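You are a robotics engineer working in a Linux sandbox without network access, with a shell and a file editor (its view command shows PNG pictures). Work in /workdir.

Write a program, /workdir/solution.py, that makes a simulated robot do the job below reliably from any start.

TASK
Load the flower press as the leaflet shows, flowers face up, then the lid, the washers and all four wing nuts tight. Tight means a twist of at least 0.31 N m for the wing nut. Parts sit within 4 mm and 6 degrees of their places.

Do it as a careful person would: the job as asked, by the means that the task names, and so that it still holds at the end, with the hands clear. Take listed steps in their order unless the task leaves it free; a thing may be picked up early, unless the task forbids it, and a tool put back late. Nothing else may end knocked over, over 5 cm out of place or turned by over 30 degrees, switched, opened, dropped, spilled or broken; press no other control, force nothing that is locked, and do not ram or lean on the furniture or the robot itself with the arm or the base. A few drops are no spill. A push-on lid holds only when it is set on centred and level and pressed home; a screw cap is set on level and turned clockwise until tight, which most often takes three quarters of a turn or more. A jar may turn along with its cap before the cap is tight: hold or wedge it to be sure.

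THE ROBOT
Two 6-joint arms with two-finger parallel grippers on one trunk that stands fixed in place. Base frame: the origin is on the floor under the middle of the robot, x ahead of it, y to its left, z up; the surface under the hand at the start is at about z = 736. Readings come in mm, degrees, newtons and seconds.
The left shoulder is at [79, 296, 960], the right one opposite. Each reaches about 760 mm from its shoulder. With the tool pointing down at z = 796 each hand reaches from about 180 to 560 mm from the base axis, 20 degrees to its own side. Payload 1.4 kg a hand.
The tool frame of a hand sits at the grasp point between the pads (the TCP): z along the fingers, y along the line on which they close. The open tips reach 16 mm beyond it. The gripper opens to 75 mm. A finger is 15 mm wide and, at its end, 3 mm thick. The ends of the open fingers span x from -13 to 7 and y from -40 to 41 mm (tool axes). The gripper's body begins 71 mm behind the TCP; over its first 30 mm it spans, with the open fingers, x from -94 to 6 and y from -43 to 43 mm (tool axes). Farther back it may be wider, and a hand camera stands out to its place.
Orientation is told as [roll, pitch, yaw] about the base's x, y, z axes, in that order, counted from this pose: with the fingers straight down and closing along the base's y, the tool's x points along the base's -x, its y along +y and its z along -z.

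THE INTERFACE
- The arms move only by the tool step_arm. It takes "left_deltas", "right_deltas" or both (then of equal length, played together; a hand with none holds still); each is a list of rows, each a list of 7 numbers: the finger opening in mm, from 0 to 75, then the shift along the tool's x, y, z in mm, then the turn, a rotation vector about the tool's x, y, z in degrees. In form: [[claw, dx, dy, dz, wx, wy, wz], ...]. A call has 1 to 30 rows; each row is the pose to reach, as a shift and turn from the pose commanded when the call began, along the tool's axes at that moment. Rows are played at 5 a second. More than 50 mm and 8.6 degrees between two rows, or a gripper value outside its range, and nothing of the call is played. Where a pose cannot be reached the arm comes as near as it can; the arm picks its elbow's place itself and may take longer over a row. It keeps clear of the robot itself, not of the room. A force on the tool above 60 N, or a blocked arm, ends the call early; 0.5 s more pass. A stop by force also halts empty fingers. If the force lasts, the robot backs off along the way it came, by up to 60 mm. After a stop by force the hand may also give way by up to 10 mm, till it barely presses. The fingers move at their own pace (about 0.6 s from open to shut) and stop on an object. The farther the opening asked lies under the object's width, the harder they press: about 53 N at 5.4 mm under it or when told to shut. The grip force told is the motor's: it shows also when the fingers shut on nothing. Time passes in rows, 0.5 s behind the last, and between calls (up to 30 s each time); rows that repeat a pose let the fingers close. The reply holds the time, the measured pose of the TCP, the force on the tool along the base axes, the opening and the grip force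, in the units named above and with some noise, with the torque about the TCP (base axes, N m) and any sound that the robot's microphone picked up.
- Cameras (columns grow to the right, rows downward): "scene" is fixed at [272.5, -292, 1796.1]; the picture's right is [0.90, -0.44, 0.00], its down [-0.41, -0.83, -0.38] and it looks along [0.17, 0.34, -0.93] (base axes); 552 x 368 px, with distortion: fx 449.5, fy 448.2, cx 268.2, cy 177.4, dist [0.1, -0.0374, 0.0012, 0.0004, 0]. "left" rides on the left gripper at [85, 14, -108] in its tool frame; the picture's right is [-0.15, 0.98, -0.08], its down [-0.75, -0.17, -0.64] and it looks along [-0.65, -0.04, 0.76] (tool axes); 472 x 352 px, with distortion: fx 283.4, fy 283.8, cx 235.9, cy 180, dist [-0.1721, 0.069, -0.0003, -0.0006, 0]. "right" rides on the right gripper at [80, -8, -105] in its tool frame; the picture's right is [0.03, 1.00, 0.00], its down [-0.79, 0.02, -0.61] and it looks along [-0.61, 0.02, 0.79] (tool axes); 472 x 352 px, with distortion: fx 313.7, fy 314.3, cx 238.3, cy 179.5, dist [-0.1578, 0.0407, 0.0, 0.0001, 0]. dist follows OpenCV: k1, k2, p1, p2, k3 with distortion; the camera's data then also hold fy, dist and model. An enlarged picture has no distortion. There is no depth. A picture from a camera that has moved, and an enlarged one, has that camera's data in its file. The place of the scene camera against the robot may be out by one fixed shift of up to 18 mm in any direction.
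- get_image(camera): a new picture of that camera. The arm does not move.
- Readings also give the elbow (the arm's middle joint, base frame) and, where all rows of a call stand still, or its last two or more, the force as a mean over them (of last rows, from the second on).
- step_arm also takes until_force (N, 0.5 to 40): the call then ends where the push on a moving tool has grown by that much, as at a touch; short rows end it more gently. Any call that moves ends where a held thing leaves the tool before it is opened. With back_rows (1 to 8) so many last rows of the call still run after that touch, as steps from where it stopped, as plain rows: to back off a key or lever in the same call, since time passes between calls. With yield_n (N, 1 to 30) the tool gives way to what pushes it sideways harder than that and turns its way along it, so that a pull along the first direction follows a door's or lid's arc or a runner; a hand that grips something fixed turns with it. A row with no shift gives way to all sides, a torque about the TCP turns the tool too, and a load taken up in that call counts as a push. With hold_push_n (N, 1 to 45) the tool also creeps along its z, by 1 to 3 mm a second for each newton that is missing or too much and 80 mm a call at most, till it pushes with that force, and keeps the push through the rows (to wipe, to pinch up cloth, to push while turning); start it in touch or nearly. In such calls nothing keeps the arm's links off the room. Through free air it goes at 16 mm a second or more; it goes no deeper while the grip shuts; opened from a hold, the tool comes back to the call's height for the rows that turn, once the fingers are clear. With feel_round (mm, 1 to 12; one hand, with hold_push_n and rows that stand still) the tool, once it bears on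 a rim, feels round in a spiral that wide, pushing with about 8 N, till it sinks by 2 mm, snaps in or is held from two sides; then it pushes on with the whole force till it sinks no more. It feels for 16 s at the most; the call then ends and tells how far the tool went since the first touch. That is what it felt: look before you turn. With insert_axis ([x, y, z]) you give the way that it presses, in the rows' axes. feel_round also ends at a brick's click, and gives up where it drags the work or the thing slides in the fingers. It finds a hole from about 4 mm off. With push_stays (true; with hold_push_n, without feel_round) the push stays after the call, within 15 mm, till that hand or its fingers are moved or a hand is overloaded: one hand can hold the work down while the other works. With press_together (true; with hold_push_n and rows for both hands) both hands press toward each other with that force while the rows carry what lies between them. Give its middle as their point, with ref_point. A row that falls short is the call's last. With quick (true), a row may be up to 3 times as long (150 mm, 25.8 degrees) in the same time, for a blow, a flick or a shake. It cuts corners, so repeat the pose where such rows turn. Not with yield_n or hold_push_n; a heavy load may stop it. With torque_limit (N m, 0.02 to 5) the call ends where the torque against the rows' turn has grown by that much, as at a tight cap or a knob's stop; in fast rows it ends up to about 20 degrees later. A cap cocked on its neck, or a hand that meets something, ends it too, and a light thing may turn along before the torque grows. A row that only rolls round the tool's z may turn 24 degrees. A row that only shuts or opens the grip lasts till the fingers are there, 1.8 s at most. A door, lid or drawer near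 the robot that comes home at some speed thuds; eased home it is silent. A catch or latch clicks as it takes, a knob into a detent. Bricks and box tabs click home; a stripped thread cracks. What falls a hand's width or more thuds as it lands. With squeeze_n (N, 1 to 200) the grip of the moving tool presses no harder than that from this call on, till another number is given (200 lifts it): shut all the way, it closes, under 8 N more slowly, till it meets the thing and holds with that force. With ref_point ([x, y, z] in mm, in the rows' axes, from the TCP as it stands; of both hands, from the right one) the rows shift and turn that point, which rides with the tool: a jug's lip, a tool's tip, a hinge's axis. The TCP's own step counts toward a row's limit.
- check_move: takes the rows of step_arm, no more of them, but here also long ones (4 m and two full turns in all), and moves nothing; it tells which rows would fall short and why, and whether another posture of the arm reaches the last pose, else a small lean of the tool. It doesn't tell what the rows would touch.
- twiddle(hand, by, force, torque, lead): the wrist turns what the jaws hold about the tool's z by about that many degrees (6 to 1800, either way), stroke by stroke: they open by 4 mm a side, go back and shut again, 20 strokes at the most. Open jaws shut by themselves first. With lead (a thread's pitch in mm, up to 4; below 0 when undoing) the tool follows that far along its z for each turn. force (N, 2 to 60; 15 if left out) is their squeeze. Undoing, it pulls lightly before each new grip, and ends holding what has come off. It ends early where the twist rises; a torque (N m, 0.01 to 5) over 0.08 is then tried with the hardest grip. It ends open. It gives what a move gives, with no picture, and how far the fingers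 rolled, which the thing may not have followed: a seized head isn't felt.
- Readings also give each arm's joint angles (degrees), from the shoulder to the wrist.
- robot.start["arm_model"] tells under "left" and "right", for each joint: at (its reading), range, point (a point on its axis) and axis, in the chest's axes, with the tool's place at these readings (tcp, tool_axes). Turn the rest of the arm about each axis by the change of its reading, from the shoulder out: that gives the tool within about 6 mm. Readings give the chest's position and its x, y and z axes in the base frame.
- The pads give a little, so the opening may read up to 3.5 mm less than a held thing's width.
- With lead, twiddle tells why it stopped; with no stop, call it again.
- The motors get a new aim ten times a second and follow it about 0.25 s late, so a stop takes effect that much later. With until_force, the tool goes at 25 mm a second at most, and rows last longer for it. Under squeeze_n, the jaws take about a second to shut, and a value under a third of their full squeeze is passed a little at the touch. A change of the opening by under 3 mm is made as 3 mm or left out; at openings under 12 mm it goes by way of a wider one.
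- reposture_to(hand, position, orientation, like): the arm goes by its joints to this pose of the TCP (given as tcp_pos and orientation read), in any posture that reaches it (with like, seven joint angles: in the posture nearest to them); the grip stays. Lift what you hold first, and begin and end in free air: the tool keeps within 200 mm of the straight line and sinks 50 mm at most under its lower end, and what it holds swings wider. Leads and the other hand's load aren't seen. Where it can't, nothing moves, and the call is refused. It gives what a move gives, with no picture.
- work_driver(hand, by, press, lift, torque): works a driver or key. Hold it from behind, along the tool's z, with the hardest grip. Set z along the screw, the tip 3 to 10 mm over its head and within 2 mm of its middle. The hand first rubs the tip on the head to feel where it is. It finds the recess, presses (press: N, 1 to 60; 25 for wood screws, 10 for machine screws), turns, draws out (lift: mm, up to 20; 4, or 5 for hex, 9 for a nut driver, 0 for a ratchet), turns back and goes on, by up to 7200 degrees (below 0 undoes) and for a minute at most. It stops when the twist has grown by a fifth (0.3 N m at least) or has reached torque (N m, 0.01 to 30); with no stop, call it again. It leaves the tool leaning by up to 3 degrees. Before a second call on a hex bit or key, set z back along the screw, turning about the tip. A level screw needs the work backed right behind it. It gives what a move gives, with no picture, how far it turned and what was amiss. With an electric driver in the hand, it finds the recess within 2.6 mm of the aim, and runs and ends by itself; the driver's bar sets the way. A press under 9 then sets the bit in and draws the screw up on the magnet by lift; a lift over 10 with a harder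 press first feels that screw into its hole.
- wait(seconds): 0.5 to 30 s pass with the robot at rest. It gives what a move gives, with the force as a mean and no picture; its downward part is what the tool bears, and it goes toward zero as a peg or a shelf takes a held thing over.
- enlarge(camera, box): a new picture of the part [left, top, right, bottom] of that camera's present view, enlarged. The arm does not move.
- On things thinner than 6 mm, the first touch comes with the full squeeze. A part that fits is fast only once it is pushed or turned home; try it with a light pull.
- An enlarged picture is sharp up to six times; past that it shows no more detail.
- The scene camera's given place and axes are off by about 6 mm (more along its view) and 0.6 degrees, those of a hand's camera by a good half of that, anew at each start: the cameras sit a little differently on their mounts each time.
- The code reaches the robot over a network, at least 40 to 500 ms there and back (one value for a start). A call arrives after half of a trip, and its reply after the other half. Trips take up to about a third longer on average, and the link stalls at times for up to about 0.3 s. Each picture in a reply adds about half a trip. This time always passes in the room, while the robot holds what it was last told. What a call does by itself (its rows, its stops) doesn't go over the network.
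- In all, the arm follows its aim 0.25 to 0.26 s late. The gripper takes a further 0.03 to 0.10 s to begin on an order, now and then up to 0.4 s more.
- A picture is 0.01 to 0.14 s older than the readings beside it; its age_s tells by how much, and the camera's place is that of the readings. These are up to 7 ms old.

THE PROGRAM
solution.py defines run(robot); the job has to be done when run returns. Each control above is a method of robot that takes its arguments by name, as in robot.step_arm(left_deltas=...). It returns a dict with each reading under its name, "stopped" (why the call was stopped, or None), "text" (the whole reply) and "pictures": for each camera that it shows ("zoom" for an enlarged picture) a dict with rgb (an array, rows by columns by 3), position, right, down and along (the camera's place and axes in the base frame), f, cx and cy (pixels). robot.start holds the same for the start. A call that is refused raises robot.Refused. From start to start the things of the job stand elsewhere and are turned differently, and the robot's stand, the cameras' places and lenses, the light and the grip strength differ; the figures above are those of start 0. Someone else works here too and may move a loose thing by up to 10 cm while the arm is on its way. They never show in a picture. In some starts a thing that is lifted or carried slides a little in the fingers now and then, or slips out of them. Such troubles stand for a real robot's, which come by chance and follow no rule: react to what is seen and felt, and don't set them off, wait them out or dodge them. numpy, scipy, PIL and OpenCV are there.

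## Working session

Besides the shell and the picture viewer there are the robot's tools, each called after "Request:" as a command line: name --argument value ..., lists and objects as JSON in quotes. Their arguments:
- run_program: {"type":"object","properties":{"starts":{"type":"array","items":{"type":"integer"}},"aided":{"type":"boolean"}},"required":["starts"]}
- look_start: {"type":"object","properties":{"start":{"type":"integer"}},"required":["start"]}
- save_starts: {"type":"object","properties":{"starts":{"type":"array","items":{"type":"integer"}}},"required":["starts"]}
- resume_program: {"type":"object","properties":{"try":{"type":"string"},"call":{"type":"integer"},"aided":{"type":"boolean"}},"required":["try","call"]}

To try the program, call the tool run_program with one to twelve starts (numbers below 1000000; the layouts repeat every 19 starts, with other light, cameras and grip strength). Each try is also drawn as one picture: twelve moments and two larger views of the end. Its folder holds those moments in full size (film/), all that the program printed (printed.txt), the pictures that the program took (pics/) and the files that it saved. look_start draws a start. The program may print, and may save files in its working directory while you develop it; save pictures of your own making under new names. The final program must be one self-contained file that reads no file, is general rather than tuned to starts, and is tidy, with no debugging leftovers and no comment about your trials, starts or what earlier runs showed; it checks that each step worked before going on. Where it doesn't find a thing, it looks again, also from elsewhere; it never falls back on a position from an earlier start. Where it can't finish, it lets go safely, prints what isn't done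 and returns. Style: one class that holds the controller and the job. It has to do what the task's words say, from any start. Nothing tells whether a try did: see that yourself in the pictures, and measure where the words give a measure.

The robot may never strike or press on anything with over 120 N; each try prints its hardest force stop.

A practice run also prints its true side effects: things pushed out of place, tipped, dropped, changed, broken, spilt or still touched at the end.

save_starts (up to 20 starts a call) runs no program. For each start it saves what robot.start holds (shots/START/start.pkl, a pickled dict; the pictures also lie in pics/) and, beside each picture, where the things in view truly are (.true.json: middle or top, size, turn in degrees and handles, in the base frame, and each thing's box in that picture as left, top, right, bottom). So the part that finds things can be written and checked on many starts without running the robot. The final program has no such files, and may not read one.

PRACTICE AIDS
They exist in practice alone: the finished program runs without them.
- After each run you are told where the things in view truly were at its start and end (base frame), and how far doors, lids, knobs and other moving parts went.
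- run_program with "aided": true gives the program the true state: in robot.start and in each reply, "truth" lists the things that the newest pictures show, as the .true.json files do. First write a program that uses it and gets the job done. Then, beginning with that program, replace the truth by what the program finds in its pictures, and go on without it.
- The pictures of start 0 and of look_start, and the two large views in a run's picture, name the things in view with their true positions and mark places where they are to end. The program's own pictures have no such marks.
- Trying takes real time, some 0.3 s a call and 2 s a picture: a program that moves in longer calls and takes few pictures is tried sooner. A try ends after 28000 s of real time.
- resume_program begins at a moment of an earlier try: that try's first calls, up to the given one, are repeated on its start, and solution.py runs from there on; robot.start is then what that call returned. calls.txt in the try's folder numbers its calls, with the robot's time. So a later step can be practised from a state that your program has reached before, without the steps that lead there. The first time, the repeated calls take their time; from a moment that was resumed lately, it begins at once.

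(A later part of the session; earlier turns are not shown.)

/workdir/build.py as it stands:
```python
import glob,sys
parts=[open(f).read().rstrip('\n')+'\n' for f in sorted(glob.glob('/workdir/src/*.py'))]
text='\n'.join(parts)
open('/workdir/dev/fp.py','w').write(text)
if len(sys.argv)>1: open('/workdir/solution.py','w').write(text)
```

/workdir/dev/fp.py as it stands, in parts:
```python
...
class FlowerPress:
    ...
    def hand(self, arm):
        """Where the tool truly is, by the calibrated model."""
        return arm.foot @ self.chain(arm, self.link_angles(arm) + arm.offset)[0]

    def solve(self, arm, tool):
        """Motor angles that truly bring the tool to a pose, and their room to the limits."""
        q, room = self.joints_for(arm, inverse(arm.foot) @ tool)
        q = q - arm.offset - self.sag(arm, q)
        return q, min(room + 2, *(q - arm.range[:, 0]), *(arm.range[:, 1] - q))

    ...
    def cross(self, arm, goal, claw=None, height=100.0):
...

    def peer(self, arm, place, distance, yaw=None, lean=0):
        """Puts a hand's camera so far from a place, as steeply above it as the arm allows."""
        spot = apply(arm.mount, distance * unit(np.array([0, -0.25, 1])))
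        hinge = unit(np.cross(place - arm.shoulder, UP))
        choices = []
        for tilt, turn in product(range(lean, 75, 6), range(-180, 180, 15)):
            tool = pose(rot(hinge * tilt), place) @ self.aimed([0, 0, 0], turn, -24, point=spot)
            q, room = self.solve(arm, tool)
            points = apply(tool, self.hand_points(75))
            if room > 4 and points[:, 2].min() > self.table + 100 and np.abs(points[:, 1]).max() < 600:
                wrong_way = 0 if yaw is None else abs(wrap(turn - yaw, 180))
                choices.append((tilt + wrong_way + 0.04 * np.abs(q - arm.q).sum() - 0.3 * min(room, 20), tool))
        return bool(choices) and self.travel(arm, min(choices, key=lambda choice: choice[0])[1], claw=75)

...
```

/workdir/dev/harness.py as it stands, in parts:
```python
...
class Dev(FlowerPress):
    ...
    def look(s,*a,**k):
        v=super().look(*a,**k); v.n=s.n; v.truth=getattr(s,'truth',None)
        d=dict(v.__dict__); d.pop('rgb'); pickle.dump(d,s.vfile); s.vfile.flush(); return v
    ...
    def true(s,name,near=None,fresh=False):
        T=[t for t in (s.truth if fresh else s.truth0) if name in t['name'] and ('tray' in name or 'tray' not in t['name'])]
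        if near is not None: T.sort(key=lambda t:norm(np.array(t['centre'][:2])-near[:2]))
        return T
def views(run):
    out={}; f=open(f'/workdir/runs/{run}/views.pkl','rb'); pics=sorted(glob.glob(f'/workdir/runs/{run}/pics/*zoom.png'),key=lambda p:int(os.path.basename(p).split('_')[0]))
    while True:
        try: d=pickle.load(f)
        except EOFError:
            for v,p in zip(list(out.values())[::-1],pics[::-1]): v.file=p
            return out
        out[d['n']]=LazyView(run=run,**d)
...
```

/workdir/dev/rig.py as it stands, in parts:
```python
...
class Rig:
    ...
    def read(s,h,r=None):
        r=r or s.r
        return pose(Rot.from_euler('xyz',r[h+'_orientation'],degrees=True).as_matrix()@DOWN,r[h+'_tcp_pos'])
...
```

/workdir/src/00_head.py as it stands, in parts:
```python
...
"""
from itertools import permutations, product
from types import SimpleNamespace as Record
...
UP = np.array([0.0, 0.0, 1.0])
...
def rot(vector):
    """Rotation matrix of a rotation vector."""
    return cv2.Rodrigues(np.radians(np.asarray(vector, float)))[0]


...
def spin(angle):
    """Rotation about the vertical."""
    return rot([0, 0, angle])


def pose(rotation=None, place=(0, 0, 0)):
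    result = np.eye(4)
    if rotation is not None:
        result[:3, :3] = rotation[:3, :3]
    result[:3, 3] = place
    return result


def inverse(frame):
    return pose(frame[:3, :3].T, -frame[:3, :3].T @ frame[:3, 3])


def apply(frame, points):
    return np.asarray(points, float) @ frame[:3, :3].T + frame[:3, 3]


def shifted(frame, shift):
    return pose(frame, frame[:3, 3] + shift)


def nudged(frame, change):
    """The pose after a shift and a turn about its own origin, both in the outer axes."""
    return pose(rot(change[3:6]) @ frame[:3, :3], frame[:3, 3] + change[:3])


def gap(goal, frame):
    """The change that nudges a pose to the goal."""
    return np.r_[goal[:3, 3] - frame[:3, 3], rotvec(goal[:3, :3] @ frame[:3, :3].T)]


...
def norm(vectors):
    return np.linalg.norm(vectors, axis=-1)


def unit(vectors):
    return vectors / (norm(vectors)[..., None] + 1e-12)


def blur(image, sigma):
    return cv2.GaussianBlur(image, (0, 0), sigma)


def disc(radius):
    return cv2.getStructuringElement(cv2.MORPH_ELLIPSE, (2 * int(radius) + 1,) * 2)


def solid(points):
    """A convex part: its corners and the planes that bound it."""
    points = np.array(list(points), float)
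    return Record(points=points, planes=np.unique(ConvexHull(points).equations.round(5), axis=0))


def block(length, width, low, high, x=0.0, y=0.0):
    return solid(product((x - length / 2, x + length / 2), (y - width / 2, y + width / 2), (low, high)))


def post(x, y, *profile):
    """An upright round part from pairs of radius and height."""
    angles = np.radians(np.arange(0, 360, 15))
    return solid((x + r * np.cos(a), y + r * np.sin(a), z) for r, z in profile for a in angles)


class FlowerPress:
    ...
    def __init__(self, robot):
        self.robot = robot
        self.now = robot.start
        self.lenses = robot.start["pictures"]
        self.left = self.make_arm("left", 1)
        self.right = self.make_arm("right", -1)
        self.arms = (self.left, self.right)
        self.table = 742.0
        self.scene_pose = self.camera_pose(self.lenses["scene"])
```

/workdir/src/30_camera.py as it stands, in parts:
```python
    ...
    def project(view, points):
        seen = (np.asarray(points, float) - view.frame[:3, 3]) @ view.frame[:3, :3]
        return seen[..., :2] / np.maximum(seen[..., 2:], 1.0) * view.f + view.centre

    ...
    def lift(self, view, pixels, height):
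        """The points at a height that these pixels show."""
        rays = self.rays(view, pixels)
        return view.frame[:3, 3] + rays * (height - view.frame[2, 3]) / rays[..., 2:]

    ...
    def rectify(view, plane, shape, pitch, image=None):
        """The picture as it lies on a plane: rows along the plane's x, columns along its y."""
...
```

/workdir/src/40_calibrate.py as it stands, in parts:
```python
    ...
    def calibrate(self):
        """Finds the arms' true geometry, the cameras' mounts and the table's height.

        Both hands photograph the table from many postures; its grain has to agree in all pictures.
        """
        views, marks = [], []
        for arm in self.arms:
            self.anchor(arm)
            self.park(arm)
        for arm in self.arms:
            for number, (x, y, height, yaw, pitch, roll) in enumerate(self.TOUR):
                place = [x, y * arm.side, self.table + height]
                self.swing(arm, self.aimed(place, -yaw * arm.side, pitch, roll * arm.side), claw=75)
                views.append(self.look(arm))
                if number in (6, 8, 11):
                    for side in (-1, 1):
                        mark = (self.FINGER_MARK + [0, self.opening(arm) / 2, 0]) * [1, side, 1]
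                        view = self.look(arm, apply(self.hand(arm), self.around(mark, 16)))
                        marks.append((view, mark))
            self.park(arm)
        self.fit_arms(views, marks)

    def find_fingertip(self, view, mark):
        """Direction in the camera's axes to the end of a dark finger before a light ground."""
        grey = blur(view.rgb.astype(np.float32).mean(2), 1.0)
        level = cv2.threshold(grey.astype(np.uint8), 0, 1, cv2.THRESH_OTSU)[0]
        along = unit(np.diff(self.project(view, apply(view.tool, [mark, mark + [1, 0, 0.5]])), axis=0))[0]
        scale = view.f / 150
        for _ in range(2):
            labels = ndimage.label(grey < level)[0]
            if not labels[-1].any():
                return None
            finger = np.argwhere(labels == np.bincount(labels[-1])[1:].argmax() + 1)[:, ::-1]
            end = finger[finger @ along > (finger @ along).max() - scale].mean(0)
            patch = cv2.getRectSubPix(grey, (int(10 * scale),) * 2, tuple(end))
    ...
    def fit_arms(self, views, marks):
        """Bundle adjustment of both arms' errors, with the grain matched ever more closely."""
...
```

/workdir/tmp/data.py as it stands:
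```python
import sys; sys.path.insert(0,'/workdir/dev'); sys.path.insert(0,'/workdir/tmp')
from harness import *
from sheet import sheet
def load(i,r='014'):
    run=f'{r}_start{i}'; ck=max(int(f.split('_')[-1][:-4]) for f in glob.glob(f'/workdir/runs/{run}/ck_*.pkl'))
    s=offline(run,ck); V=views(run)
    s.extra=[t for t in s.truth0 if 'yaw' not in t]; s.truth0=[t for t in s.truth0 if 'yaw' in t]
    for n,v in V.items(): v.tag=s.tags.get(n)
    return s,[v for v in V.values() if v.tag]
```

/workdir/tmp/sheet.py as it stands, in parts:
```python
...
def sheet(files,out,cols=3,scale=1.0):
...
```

View /workdir/tmp/s.png

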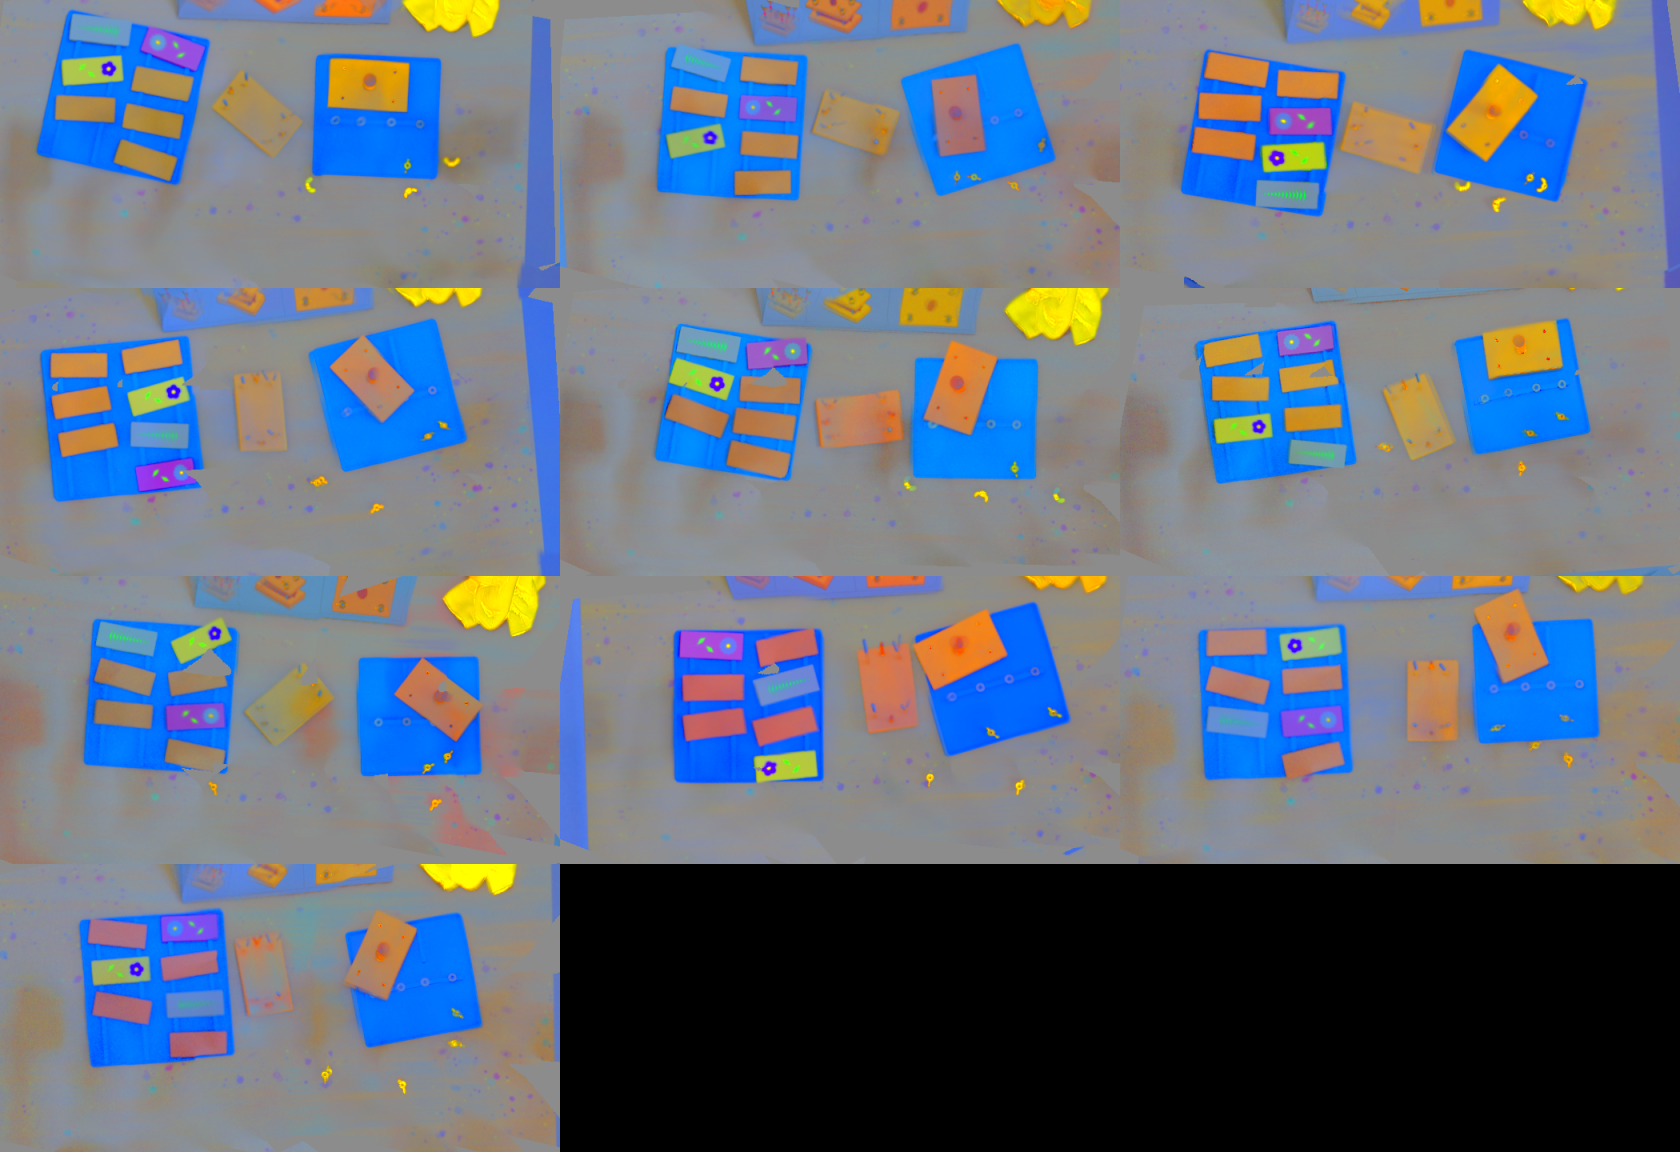

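```bash
cd /workdir && python3 - <<'EOF'
p='src/30_camera.py'; t=open(p).read()
old=open('src/35_shapes.py').read()
peer=old[old.index('    def peer'):]
t=t.rstrip('\n')+'''

    def tone(self, view):
        """Redness and blueness against the bare table, and the logarithm of the brightness."""
        if not hasattr(view, "tone"):
            red, green, blue = np.log(view.rgb.astype(np.float32) + 10).transpose(2, 0, 1)
            view.tone = np.dstack([red - green, blue - green, (red + green + blue) / 3])
        return view.tone - self.table_tone[view.name]

'''+peer
open(p,'w').write(t)
p='src/00_head.py'; t=open(p).read()
t=t.replace("        self.table = 742.0\n","        self.table = 742.0\n        self.table_tone = {}\n        self.scale = 0.975\n        self.things = []\n")
open(p,'w').write(t)
p='src/40_calibrate.py'; t=open(p).read()
t=t.replace("""        self.fit_arms(views, marks)
""","""        self.fit_arms(views, marks)
        self.learn_table_tone(views + [self.look()])

    def learn_table_tone(self, views):
        \"\"\"Notes the colour in which each camera shows the bare table.\"\"\"
        spots = np.array(list(product(range(180, 340, 8), range(-380, 500, 8), [self.table])))
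        for name in self.lenses:
            self.table_tone[name] = np.zeros(3, np.float32)
            tones = np.vstack([self.sample(self.tone(view), self.project(view, spots[self.in_sight(view, spots)]))
                               for view in views if view.name == name])
            tones = tones[(tones[:, 2] > 4.5) & (tones[:, 2] < 5.4)]
            if len(tones):
                self.table_tone[name] = np.median(tones, axis=0)
""")
open(p,'w').write(t)
EOF
cat > src/35_shapes.py <<'EOF'
    # ------------------------------------------------------------------ shapes

    # The kit at a scale of one; each origin is in the middle of the underside.
    STUDS = np.array([[52.0, 29.0], [-52.0, -29.0], [52.0, -29.0], [-52.0, 29.0]])
    BOARD, CARD, LID, WASHER, STUD_TOP = 18.0, 4.0, 10.0, 3.0, 74.0
    WING = [(5.5, 2.5), (12, 4), (16, 10.5), (15.5, 17), (10, 18), (5.5, 9)]

    def make_thing(self, kind, frame, face=None):
        if kind == "base":
            parts = [block(160, 96, 0, self.BOARD), block(159, 95, self.BOARD, self.BOARD + 0.02)]
            parts += [post(x, y, (3, self.BOARD), (3, self.STUD_TOP - 2), (1.8, self.STUD_TOP)) for x, y in self.STUDS]
            parts += [post(x, 0, (4, self.BOARD), (4, 45), (2.5, 47)) for x in (-65.5, 65.5)]
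        elif kind == "card":
            parts = [block(120, 50, 0, self.CARD), block(120, 50, self.CARD, self.CARD + 0.02)]
        elif kind == "lid":
            parts = [block(160, 96, 0, self.LID), block(160, 96, self.LID, self.LID + 0.02),
                     post(0, 0, (11, self.LID), (11, 27)), post(0, 0, (11, 27), (13, 29), (13, 32), (11, 34))]
            parts += [post(x, y, (3.5, self.LID + 0.02), (3.5, self.LID + 0.04)) for x, y in self.STUDS]
        elif kind == "washer":
            parts = [post(0, 0, (9, 0), (9, self.WASHER)), post(0, 0, (3.3, self.WASHER), (3.3, self.WASHER + 0.02))]
        else:
            parts = [solid((side * r, y, z) for r, z in self.WING for y in (-1.75, 1.75)) for side in (-1, 1)]
            parts += [post(0, 0, (7.5, 0), (6, 9)), post(0, 0, (3.8, 9), (3.8, 9.02))]
        return Record(kind=kind, face=face, parts=parts, frame=frame, scale=self.scale, fitted=False)

    @staticmethod
    def hand_parts(claw):
        """The fingers and the gripper's body, in the tool's axes."""
        levels = [(13.8, -5, 3), (-10, -29, 5.5), (-66, -86, 27)]
        fingers = [solid((x, side * (claw / 2 + y), z) for z, back, thick in pair for x in (back, 7.3) for y in (0, thick))
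                   for side in (-1, 1) for pair in zip(levels, levels[1:])]
        return fingers + [block(100, 100, -101, -64, x=-44)]

    def hand_points(self, claw, held=None):
        """Points on the outside of the hand and of what it holds, in the tool's axes."""
        half = claw / 2
        side = [(x, half + out, z) for z, back, thick in ((14, -5, 3), (4, -15, 4), (-10, -29, 6), (-30, -50, 13))
                for x in (7.3, (7.3 + back) / 2, back) for out in (0, thick)]
        side += [(-70, half + 18, -45), (-94, 43, -71), (6, half + 27, -66), (72, 35, -88), (105, 35, -110)]
        points = np.vstack([side, np.array(side) * [1, -1, 1]])
        return np.vstack([points, apply(held.grip, self.corners(held))]) if held else points

    @staticmethod
    def corners(thing):
        return np.vstack([part.points for part in thing.parts]) * thing.scale

    @staticmethod
    def hides(thing, eye, points, margin):
        """Which points the thing, grown by a margin, hides from the eye."""
        local = apply(inverse(thing.frame), np.vstack([eye, points])) / thing.scale
        hidden = np.zeros(len(points), bool)
        for part in thing.parts:
            outside = local @ part.planes[:, :3].T + part.planes[:, 3] - margin
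            fall = outside[0] - outside[1:] + 1e-9
            enters = np.where(fall > 0, outside[0] / fall, 0).max(1)
            leaves = np.where(fall < 0, outside[0] / fall, 1).min(1)
            hidden |= np.maximum(enters, 0) < np.minimum(leaves, 1)
        return hidden

    def in_sight(self, view, points, thing=None):
        """Which points lie in the picture, clear of the hand and, for a thing's own, of all things."""
        pixels = self.project(view, points)
        seen = ((pixels > 3) & (pixels < np.array(view.rgb.shape[1::-1]) - 4)).all(1)
        if view.tool is not None:
            if not hasattr(view, "hand"):
                view.hand = Record(parts=self.hand_parts(view.opening), frame=view.tool, scale=1.0)
            seen &= ~self.hides(view.hand, view.frame[:3, 3], points, 1.0)
        if thing:
            seen &= ~self.hides(thing, view.frame[:3, 3], points, -0.05)
            for other in self.things:
                if other is not thing and other.kind != "tray" and norm((other.frame - thing.frame)[:3, 3]) < 220:
                    seen &= ~self.hides(other, view.frame[:3, 3], points, -0.7)
        return seen
EOF
cat > src/50_fit.py <<'EOF'
    # ------------------------------------------------------------------ fitting shapes to pictures

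    @staticmethod
    def sample(image, pixels):
        """The image's values at these pixels."""
        pixels = np.asarray(pixels, float)
        return np.stack([ndimage.map_coordinates(layer, [pixels[..., 1], pixels[..., 0]], order=1, mode="nearest")
                         for layer in np.atleast_3d(image).transpose(2, 0, 1)], -1)

    def outline(self, thing, view):
        """Points on the visible outlines of a thing's parts, and their outward normals in the picture."""
        points, normals = [], []
        for part in thing.parts:
            corners = apply(thing.frame, part.points * thing.scale)
            pixels = self.project(view, corners)
            ring = cv2.convexHull(pixels.astype(np.float32), returnPoints=False).ravel()
            ring = np.r_[ring, ring[0]]
            sides = np.diff(pixels[ring], axis=0)
            along = np.r_[0, np.cumsum(norm(sides))]
            count = int(np.clip(along[-1] / 5, 14, 500))
            marks = (np.arange(count) + 0.5) * along[-1] / count
            points.append(np.stack([np.interp(marks, along, axis) for axis in corners[ring].T], 1))
            normals.append(unit(sides[np.searchsorted(along, marks) - 1]) @ [[0, -1], [1, 0]])
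        points, normals = np.vstack(points), np.vstack(normals)
        seen = self.in_sight(view, points, thing)
        return points[seen], normals[seen]

    def edges_near(self, thing, view, reach):
        """For each outline point: how it moves with the thing, and the offsets and strengths of nearby edges."""
        points, normals = self.outline(thing, view)
        pixels = self.project(view, points)
        zoom = view.f / ((points - view.frame[:3, 3]) @ view.frame[:3, 2])
        step = max(0.6, reach * np.median(zoom) / 16) if len(zoom) else 1.0
        steps = np.arange(-19, 20) * step
        image = blur(self.tone(view) * np.float32([1, 1, 0.3]), max(1.0, 0.7 * step))
        lines = pixels[:, None] + normals[:, None] * steps[:, None]
        sideways = normals[:, None, ::-1] * [1, -1]
        colours = sum(self.sample(image, lines + sideways * aside) for aside in (-2, 0, 2)) / 3
        change = norm(colours[:, 4:] - colours[:, :-4])
        before, here, after = change[:, :-2], change[:, 1:-1], change[:, 2:]
        rest = np.clip((after - before) / (2 * np.abs(2 * here - before - after) + 1e-9), -0.5, 0.5)
        strength = here * ((here > before) & (here >= after))
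        flat = (pixels - view.centre) / view.f
        across = np.c_[normals, -(normals * flat).sum(1)] @ view.frame[:3, :3].T
        lever = points - thing.frame[:3, 3]
        slope = np.c_[across, np.radians(np.cross(lever, across)), (lever * across).sum(1), normals]
        return slope, (steps[3:-3] + rest * step) / zoom[:, None], strength, 1 / zoom

    def fit(self, thing, views, spread, reach=5.0):
        """Moves a thing until its outline lies on edges of the pictures; returns the share that does.

        The spread tells how far it may be off: shift, turn and, if given, scale.
        """
        spread = np.r_[spread, [0] * (7 - len(spread)), [0.5 * (len(views) > 1)] * 2 * len(views)] + 1e-6
        frame, scale, change, support = thing.frame, thing.scale, np.zeros(len(spread)), 0.0
        for reach in (reach, reach / 2.5, min(reach / 5, 1.0)):
            slopes, offsets, strength, pixel = zip(*(self.edges_near(thing, view, reach) for view in views))
            own = sparse.block_diag([part[:, 7:] for part in slopes]).toarray()
            slope = np.c_[np.vstack(slopes)[:, :7], own]
            offsets, strength, pixel = np.vstack(offsets), np.vstack(strength), np.concatenate(pixel)[:, None]
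            if len(slope) < 12:
                return 0.0
            offsets = offsets + (slope[:, :7] @ change[:7])[:, None]
            clear = strength ** 2 / (strength ** 2 + 0.025 ** 2)
            merit = clear * (strength / (strength.max(1, keepdims=True) + 1e-9)) ** 0.7
            for width in reach * np.geomspace(0.5, 0.15, 10):
                width = np.maximum(width, np.maximum(0.8 * pixel, 0.2))
                miss = offsets - (slope @ change)[:, None]
                near = np.exp(-0.5 * (miss / width) ** 2)
                share = merit * near
                share /= share.sum(1, keepdims=True) + 0.15
                trust = min(1.0, 60 / len(slope)) / np.minimum(width[:, 0], 1.0) ** 2
                normal = slope.T * (share.sum(1) * trust) @ slope + np.diag(spread ** -2)
                change += np.linalg.solve(normal, slope.T @ ((share * miss).sum(1) * trust) - change / spread ** 2)
            thing.frame, thing.scale = nudged(frame, change), scale * (1 + change[6])
            support = (clear * near ** 0.25).max(1).mean()
            self.last = (slope, miss, share, near, clear)  # DEV
        return support
EOF
python3 build.py
cat >> dev/harness.py <<'EOF'
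def overlay(s,v,things,z=1):
    im=cv2.resize(np.ascontiguousarray(v.rgb[...,::-1]),None,fx=z,fy=z)
    for t in things:
        for p in s.project(v,s.outline(t,v)[0]): cv2.circle(im,tuple((((p+.5)*z-.5)*16).astype(int)),8,(0,255,0),-1,cv2.LINE_AA,4)
    return im
def label(im,t):
    cv2.putText(im,t,(2,12),0,.45,(0,0,255)); return im
def from_truth(s,t):
    n=t['name']; kind='base' if 'base' in n else 'lid' if 'lid' in n else 'washer' if 'washer' in n else 'nut' if 'nut' in n else 'card'
    return s.make_thing(kind,pose(spin(t['yaw']),np.array(t['centre'])-UP*t['size'][2]/2),n.split()[0] if kind=='card' else None)
EOF
python3 - <<'EOF'
p='/workdir/tmp/data.py'; t=open(p).read()
t=t.replace("    return s,[v","    s.things=[]; s.table_tone={}; s.scale=s.true('base')[0]['size'][0]/160; s.learn_table_tone([v for v in V.values() if v.tag in('survey','scene')])\n    return s,[v")
open(p,'w').write(t)
EOF
cat > tmp/a.py <<'EOF'
from data import *
ims=[]
for i in(0,3,9):
    s,V=load(i)
    for v in [v for v in V if isinstance(v.tag,dict) and 'tray' not in v.tag['name']]:
        t=from_truth(s,v.tag); f=t.frame; t0=time.time()
        sup=s.fit(t,[v],[4,4,1,1,1,5])
        print(i,t.kind,'%.2f'%sup,gap(t.frame,f),'%.2f'%(time.time()-t0))
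        if i==3: ims.append(label(overlay(s,v,[t]),'%.2f'%sup))
sheet(ims[2:14],'s.png',4,.85)
EOF
cd tmp; python3 a.py
```

```text
0 card 0.87 [-2.43  0.73  2.57 -0.29 -1.59 -0.33] 0.02
0 card 0.96 [-2.1   1.06  3.99 -0.23 -1.74  0.06] 0.02
0 card 0.87 [-2.03  0.57  1.77  0.69 -1.87  0.36] 0.02
0 card 0.96 [-1.93  4.78  2.65 -0.05 -0.83  0.55] 0.02
0 base 0.87 [ 1.56  5.25  2.58 -0.39 -0.02  0.24] 0.03
0 base 0.83 [ 0.34 -1.05  1.82 -0.02 -0.28 -0.58] 0.03
0 lid 0.59 [-1.51  0.85 -0.32  0.   -0.52  0.89] 0.03
0 lid 0.56 [ 0.14  1.47 -0.67  0.25 -1.64  1.34] 0.03
0 washer 0.80 [ 2.2   3.21 -0.95 -0.1   0.12 -0.42] 0.02
0 washer 0.76 [ 0.28  4.57 -2.4  -0.24  0.12 -0.26] 0.02
0 nut 0.27 [-1.46 -0.96 -0.34 -0.41 -0.26 -0.09] 0.02
0 nut 0.35 [-0.99  1.06  0.51 -0.41 -0.17 -4.25] 0.02
0 nut 0.33 [-1.97  0.7   0.13  0.05  0.81  0.53] 0.02
0 nut 0.37 [-1.88 -1.58  0.49  0.28  1.09  6.66] 0.02
0 nut 0.28 [-0.6  -0.75 -0.53  0.54 -0.28 -6.96] 0.02
0 nut 0.37 [-1.65  1.77 -0.19  0.07  1.1  -8.09] 0.02
3 card 0.58 [-1.95 -4.78  1.7  -1.36 -0.06 -3.41] 0.02
3 card 0.32 [-0.35  0.26  1.99 -0.51 -0.13  0.03] 0.02
3 card 0.36 [-1.63 -4.08  3.07 -1.06 -1.03  0.16] 0.02
3 card 0.21 [-0.49  1.04  0.18  0.14  0.1  -2.69] 0.02
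3 base 0.31 [ 4.67 -1.85  2.24 -0.43 -1.54  0.02] 0.03
3 base 0.43 [ 3.33 -3.77  1.72  1.2  -3.33 -0.14] 0.03
3 lid 0.94 [ 2.48 -1.65  0.76 -0.77  1.04 -0.59] 0.03
3 lid 0.80 [ 3.93 -0.38  0.96 -0.51  0.91 -0.49] 0.03
3 washer 0.31 [ 1.6  -0.22  0.63  0.49  0.16  3.06] 0.02
3 washer 0.27 [ 0.05 -0.01 -0.2  -0.16 -0.03  0.16] 0.02
3 nut 0.83 [ 4.66 -0.79 -1.44 -1.42 -1.    0.26] 0.02
3 nut 0.89 [ 5.21  1.27 -2.03  0.02 -1.84 -0.19] 0.02
3 nut 0.88 [ 5.07 -3.87 -0.8  -1.69 -0.68 -0.73] 0.02
3 nut 0.91 [ 5.06  1.11 -2.63  1.06 -2.05  0.36] 0.02
3 nut 0.52 [ 1.78 -2.27 -0.18  0.89 -0.8  -0.91] 0.02
3 nut 0.89 [ 6.21 -0.07 -1.63  1.11 -1.34 -0.01] 0.02
3 nut 0.53 [ 2.51 -2.66  0.18  0.94  0.26  7.2 ] 0.02
3 nut 0.88 [ 6.29 -0.34 -1.58 -0.87 -1.48  0.21] 0.02
9 card 0.65 [ 3.59 -1.03  1.89  0.21 -2.95 -0.45] 0.02
9 card 0.66 [ 3.98  1.46  3.39 -0.02  0.25 -0.36] 0.02
9 card 0.80 [ 4.36  3.8   4.6  -1.16 -0.38 -1.31] 0.02
9 card 0.69 [ 3.1  -0.73  3.88 -1.09 -0.26 -1.33] 0.02
9 base 0.86 [ 3.83 -4.19  2.94 -0.29  0.15 -0.64] 0.03
9 base 0.42 [ 2.66 -1.73  1.18 -0.29 -0.74 -1.51] 0.03
9 lid 0.94 [-0.28 -4.08  1.45 -0.08  1.46 -0.23] 0.03
9 lid 0.87 [-0.38 -3.31  1.21 -0.41  0.97 -0.37] 0.03
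9 washer 0.27 [ 0.61  0.93  0.46  0.12 -0.02  1.56] 0.02
9 washer 0.26 [ 1.58 -3.48  0.08 -0.22  0.01 -0.92] 0.02
9 nut 0.90 [ 1.23 -3.77 -1.04 -0.18 -0.71 -0.03] 0.02
9 nut 0.92 [ 3.09 -2.48 -1.34  1.67 -0.74  0.01] 0.02
9 nut 0.34 [ 2.04  2.3  -0.36  0.73  1.15 -3.03] 0.02
9 nut 0.92 [ 3.69 -2.95 -1.07 -0.28 -1.9   0.21] 0.02
9 nut 0.87 [ 1.49 -3.38 -0.49 -0.56 -0.9   0.08] 0.02
9 nut 0.91 [ 2.48 -1.92 -0.96  1.35 -0.68  1.27] 0.02
9 nut 0.32 [ 2.28  0.89 -0.04 -0.72  0.23  3.56] 0.02
9 nut 0.89 [ 3.13 -3.06 -1.08 -0.56 -1.29 -0.28] 0.02
```

View /workdir/tmp/s.png

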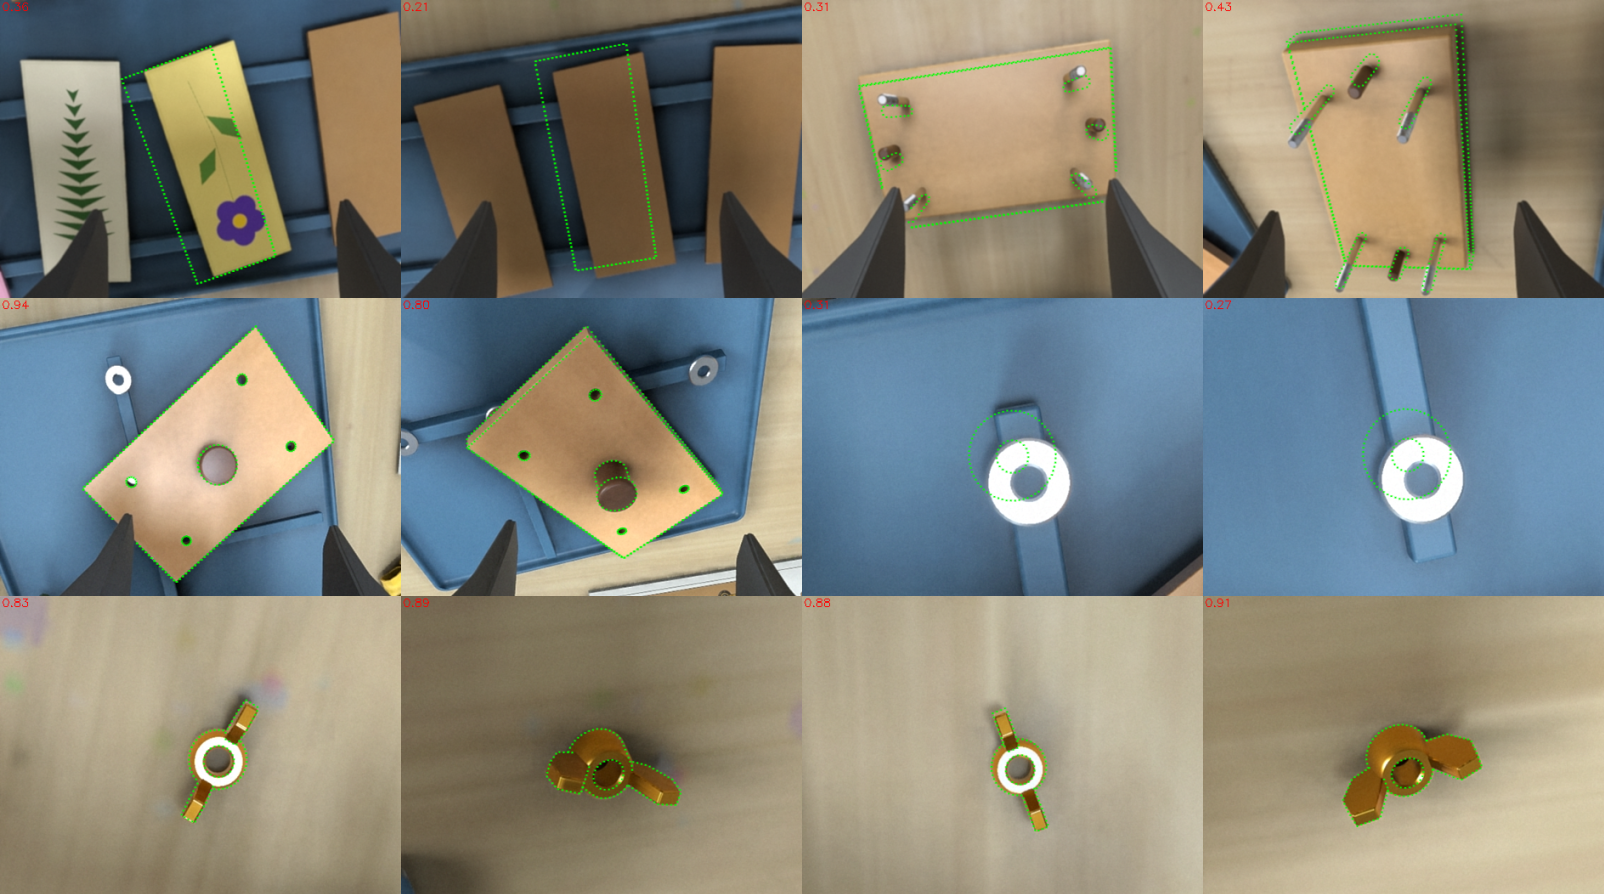

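```bash
cd /workdir && python3 - <<'EOF'
p='src/30_camera.py'; t=open(p).read()
t=t.replace("        return view.tone - self.table_tone[view.name]\n","        return view.tone - self.table_tone.get(view.name, 0)\n")
open(p,'w').write(t)
p='src/40_calibrate.py'; t=open(p).read()
t=t.replace("            self.table_tone[name] = np.zeros(3, np.float32)\n","")
open(p,'w').write(t)
p='src/35_shapes.py'; t=open(p).read()
t=t.replace("""            if not hasattr(view, "hand"):
                view.hand = Record(parts=self.hand_parts(view.opening), frame=view.tool, scale=1.0)
            seen &= ~self.hides(view.hand, view""","""            seen &= ~self.hides(self.hand_in(view), view""")
t=t.replace('''    @staticmethod
    def hand_parts(claw):
        """The fingers and the gripper's body, in the tool's axes."""
''','''    def hand_in(self, view):
        return Record(parts=self.hand_parts(round(view.opening)), frame=view.tool, scale=1.0)

    @staticmethod
    @cache
    def hand_parts(claw):
        """The fingers and the gripper's body, in the tool's axes."""
''')
open(p,'w').write(t)
p='src/00_head.py'; t=open(p).read()
t=t.replace("from itertools","from functools import cache\nfrom itertools")
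open(p,'w').write(t)
EOF
cat >> src/50_fit.py <<'EOF'

    def overhead(self, views, middle, half, pitch):
        """One picture of the level plane through a place, put together from the views."""
        corner = np.asarray(middle, float) - np.r_[np.broadcast_to(half, 2), 0]
        shape = (2 * np.broadcast_to(half, 2) / pitch).astype(int)
        tone, weight = np.zeros((*shape, 3), np.float32), np.zeros(shape, np.float32)
        for view in views:
            free = np.ones(view.rgb.shape[:2], np.uint8)
            for part in self.hand_in(view).parts if view.tool is not None else []:
                pixels = self.project(view, apply(view.tool, part.points))
                cv2.fillConvexPoly(free, cv2.convexHull(pixels.astype(np.int32)), 0)
            free = cv2.erode(free, disc(view.f / 100), borderValue=1) * np.pad(free[1:-1, 1:-1], 1)
            inside = np.minimum(cv2.distanceTransform(free, cv2.DIST_L2, 3), 60) / 60
            smooth = blur(self.tone(view), max(0.3, 0.4 * pitch * view.f / norm(view.frame[:3, 3] - middle)))
            share = self.rectify(view, pose(None, corner), shape, pitch, inside) ** 3
            tone += self.rectify(view, pose(None, corner), shape, pitch, smooth) * share[..., None]
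            weight += share
        eye = views[0].frame[:3, 3] if len(views) == 1 else middle + 5000 * UP
        return Record(rgb=tone, tone=tone / (weight[..., None] + 1e-20), known=weight > 1e-5, name=None, tool=None,
                      frame=pose(np.array([[0, 1, 0], [1, 0, 0], [0, 0, -1]]), eye),
                      f=(eye[2] - corner[2]) / pitch, centre=(eye - corner)[1::-1] / pitch)

    def scan(self, thing, views, stances, half, count=4):
        """Likely poses of a thing within a distance of its last, best first.

        Its outline is slid over the edges in the views, in each of the given poses.
        """
        extent = norm(self.corners(thing)).max()
        pitch = np.clip(extent / 40, 0.5, 2.0)
        level = stances[0][2, 3] + thing.parts[0].points[:, 2].max() * (thing.kind != "nut")
        top = self.overhead(views, np.r_[thing.frame[:2, 3], level], np.add(half, 1.5 * extent), pitch)
        image = blur(top.tone * np.float32([1, 1, 0.3]), 0.8)
        rise = cv2.Sobel(image, cv2.CV_32F, 1, 0) + 1j * cv2.Sobel(image, cv2.CV_32F, 0, 1)
        power = (np.abs(rise) ** 2).sum(2)
        field = (rise ** 2).sum(2) / (cv2.dilate(power, disc(2)) + 0.1 ** 2)
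        field *= ndimage.binary_erosion(top.known, iterations=3)
        size = int(1.5 * extent / pitch)
        last, found = thing.frame, []
        for thing.frame in stances:
            points, normals = self.outline(thing, top, alone=True)
            anchor = self.project(top, np.r_[thing.frame[:2, 3], level])
            cells = np.clip((self.project(top, points) - anchor).round().astype(int) + size, 0, 2 * size)
            kernel = np.zeros((2 * size + 1,) * 2, np.complex64)
            np.add.at(kernel, tuple(cells.T[::-1]), (normals @ [1, 1j]) ** 2 / len(points))
            score = cv2.filter2D(field.real, -1, kernel.real) + cv2.filter2D(field.imag, -1, kernel.imag)
            for row, column in np.argwhere((score == cv2.dilate(score, np.ones((9, 9)))) & (score > 0.12)):
                place = self.lift(top, [column, row], level)
                found.append((score[row, column], pose(thing.frame, np.r_[place[:2], thing.frame[2, 3]])))
        thing.frame, best = last, []
        for score, frame in sorted(found, key=lambda pair: -pair[0]):
            if len(best) < count and all(self.apart(thing, frame, other) > 0.2 * extent for _, other in best):
                best.append((score, frame))
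        return best

    def apart(self, thing, first, second):
        """How far a thing's ends are from each other in two poses, a half turn not counted."""
        reach = np.abs(self.corners(thing)).max(0) * [thing.kind != "washer", 0, 1]
        ends = np.array([reach, [0, 0, 0], reach * [-1, 1, 1]])
        return min(norm(apply(first, ends) - apply(second, order)).max() for order in (ends, ends[::-1]))
EOF
python3 - <<'EOF'
p='/workdir/src/50_fit.py'; t=open(p).read()
t=t.replace("def outline(self, thing, view):","def outline(self, thing, view, alone=False):")
t=t.replace("""        seen = self.in_sight(view, points, thing)
""","""        seen = self.in_sight(view, points) & ~self.hides(thing, view.frame[:3, 3], points, -0.05)
        for other in [] if alone else self.things:
            if other is not thing and other.kind != "tray" and norm((other.frame - thing.frame)[:3, 3]) < 220:
                seen &= ~self.hides(other, view.frame[:3, 3], points, -0.7)
""")
open(p,'w').write(t)
p='/workdir/src/35_shapes.py'; t=open(p).read()
a=t.index("        if thing:\n"); t=t[:a]+"        return seen\n"
t=t.replace("def in_sight(self, view, points, thing=None):","def in_sight(self, view, points):").replace("Which points lie in the picture, clear of the hand and, for a thing's own, of all things.","Which points lie in the picture and clear of the hand.")
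open(p,'w').write(t)
EOF
python3 build.py
cat > tmp/a.py <<'EOF'
from data import *
ims=[]; rec=[]
for i in range(10):
    s,V=load(i)
    for v in [v for v in V if isinstance(v.tag,dict) and 'tray' not in v.tag['name']]:
        t=from_truth(s,v.tag); f=t.frame; t0=time.time()
        st=[f]
        if t.kind=='nut':
            st=[]
            for tilt in(0,96,118):
                for y in range(0,360 if tilt else 180,12):
                    F=pose(spin(y)@rot([tilt,0,0])); P=apply(F,s.corners(t)); st.append(shifted(F,f[:3,3]-[*P.mean(0)[:2],P[:,2].min()]))
        c=s.scan(t,[v],st,15); res=[]
        for sc,t.frame in c: res.append((s.fit(t,[v],[4,4,.3,1,1,5],3),sc,t.frame))
        if not res: print(i,t.kind,'none'); continue
        sup,sc,t.frame=max(res,key=lambda r:r[0])
        P=apply(t.frame,s.corners(t)); loc=s.corners(t); cen=apply(t.frame,(loc.min(0)+loc.max(0))/2)
        tilt=np.degrees(np.arccos(t.frame[2,2]))
        bad=sup<.7 or abs(tilt-v.tag['tilt'])>8
        if bad: print(i,t.kind,['%.2f/%.2f'%r[:2] for r in res],cen-v.tag['centre'],'%.0f %.0f'%(tilt,v.tag['tilt']),'%.2f'%(time.time()-t0)); ims.append(label(overlay(s,v,[t]),'%d %.2f'%(i,sup)))
        rec.append(dict(i=i,name=v.name,q=v.angles,frame=v.frame,cen=cen,true=np.array(v.tag['centre']),kind=t.kind,sup=sup,bad=bad))
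pickle.dump(rec,open('rec.pkl','wb'))
sheet(ims[:20],'s.png',5,.65)
EOF
cd tmp; python3 a.py
```

```text
1 washer ['0.27/0.29', '0.31/0.15', '0.38/0.13', '0.22/0.12'] [ 4.92 25.84 -0.09] 0 2 0.05
1 washer ['0.65/0.74', '0.23/0.16', '0.28/0.13', '0.22/0.13'] [ 8.81 14.43 -0.18] 0 0 0.06
2 nut ['0.72/0.53', '0.59/0.31', '0.81/0.30', '0.72/0.28'] [26.7  36.93  0.26] 2 118 0.33
3 card ['0.63/0.71', '0.51/0.55', '0.42/0.46', '0.49/0.43'] [ 9.41 -0.49  0.27] 1 0 0.08
4 washer ['0.53/0.39', '0.37/0.18', '0.37/0.18', '0.39/0.16'] [ 0.46  7.46 -0.05] 1 1 0.06
4 washer ['0.69/0.73', '0.25/0.13', '0.23/0.13', '0.27/0.13'] [ 0.86  8.57 -0.22] 1 0 0.06
5 washer ['0.69/0.71', '0.29/0.17', '0.21/0.16', '0.23/0.14'] [ 7.52 -0.35 -0.18] 0 0 0.06
5 washer ['0.68/0.66', '0.26/0.14', '0.24/0.14', '0.23/0.14'] [ 6.72  1.79 -0.27] 1 0 0.06
6 washer ['0.70/0.63', '0.32/0.23', '0.26/0.15', '0.22/0.13'] [-3.98  8.16 -0.11] 1 0 0.06
6 washer ['0.69/0.71', '0.24/0.14', '0.26/0.14', '0.26/0.14'] [-2.48  5.26 -0.27] 1 0 0.06
8 washer ['0.70/0.73', '0.20/0.13'] [ -3.61 -12.71  -0.19] 1 0 0.04
```

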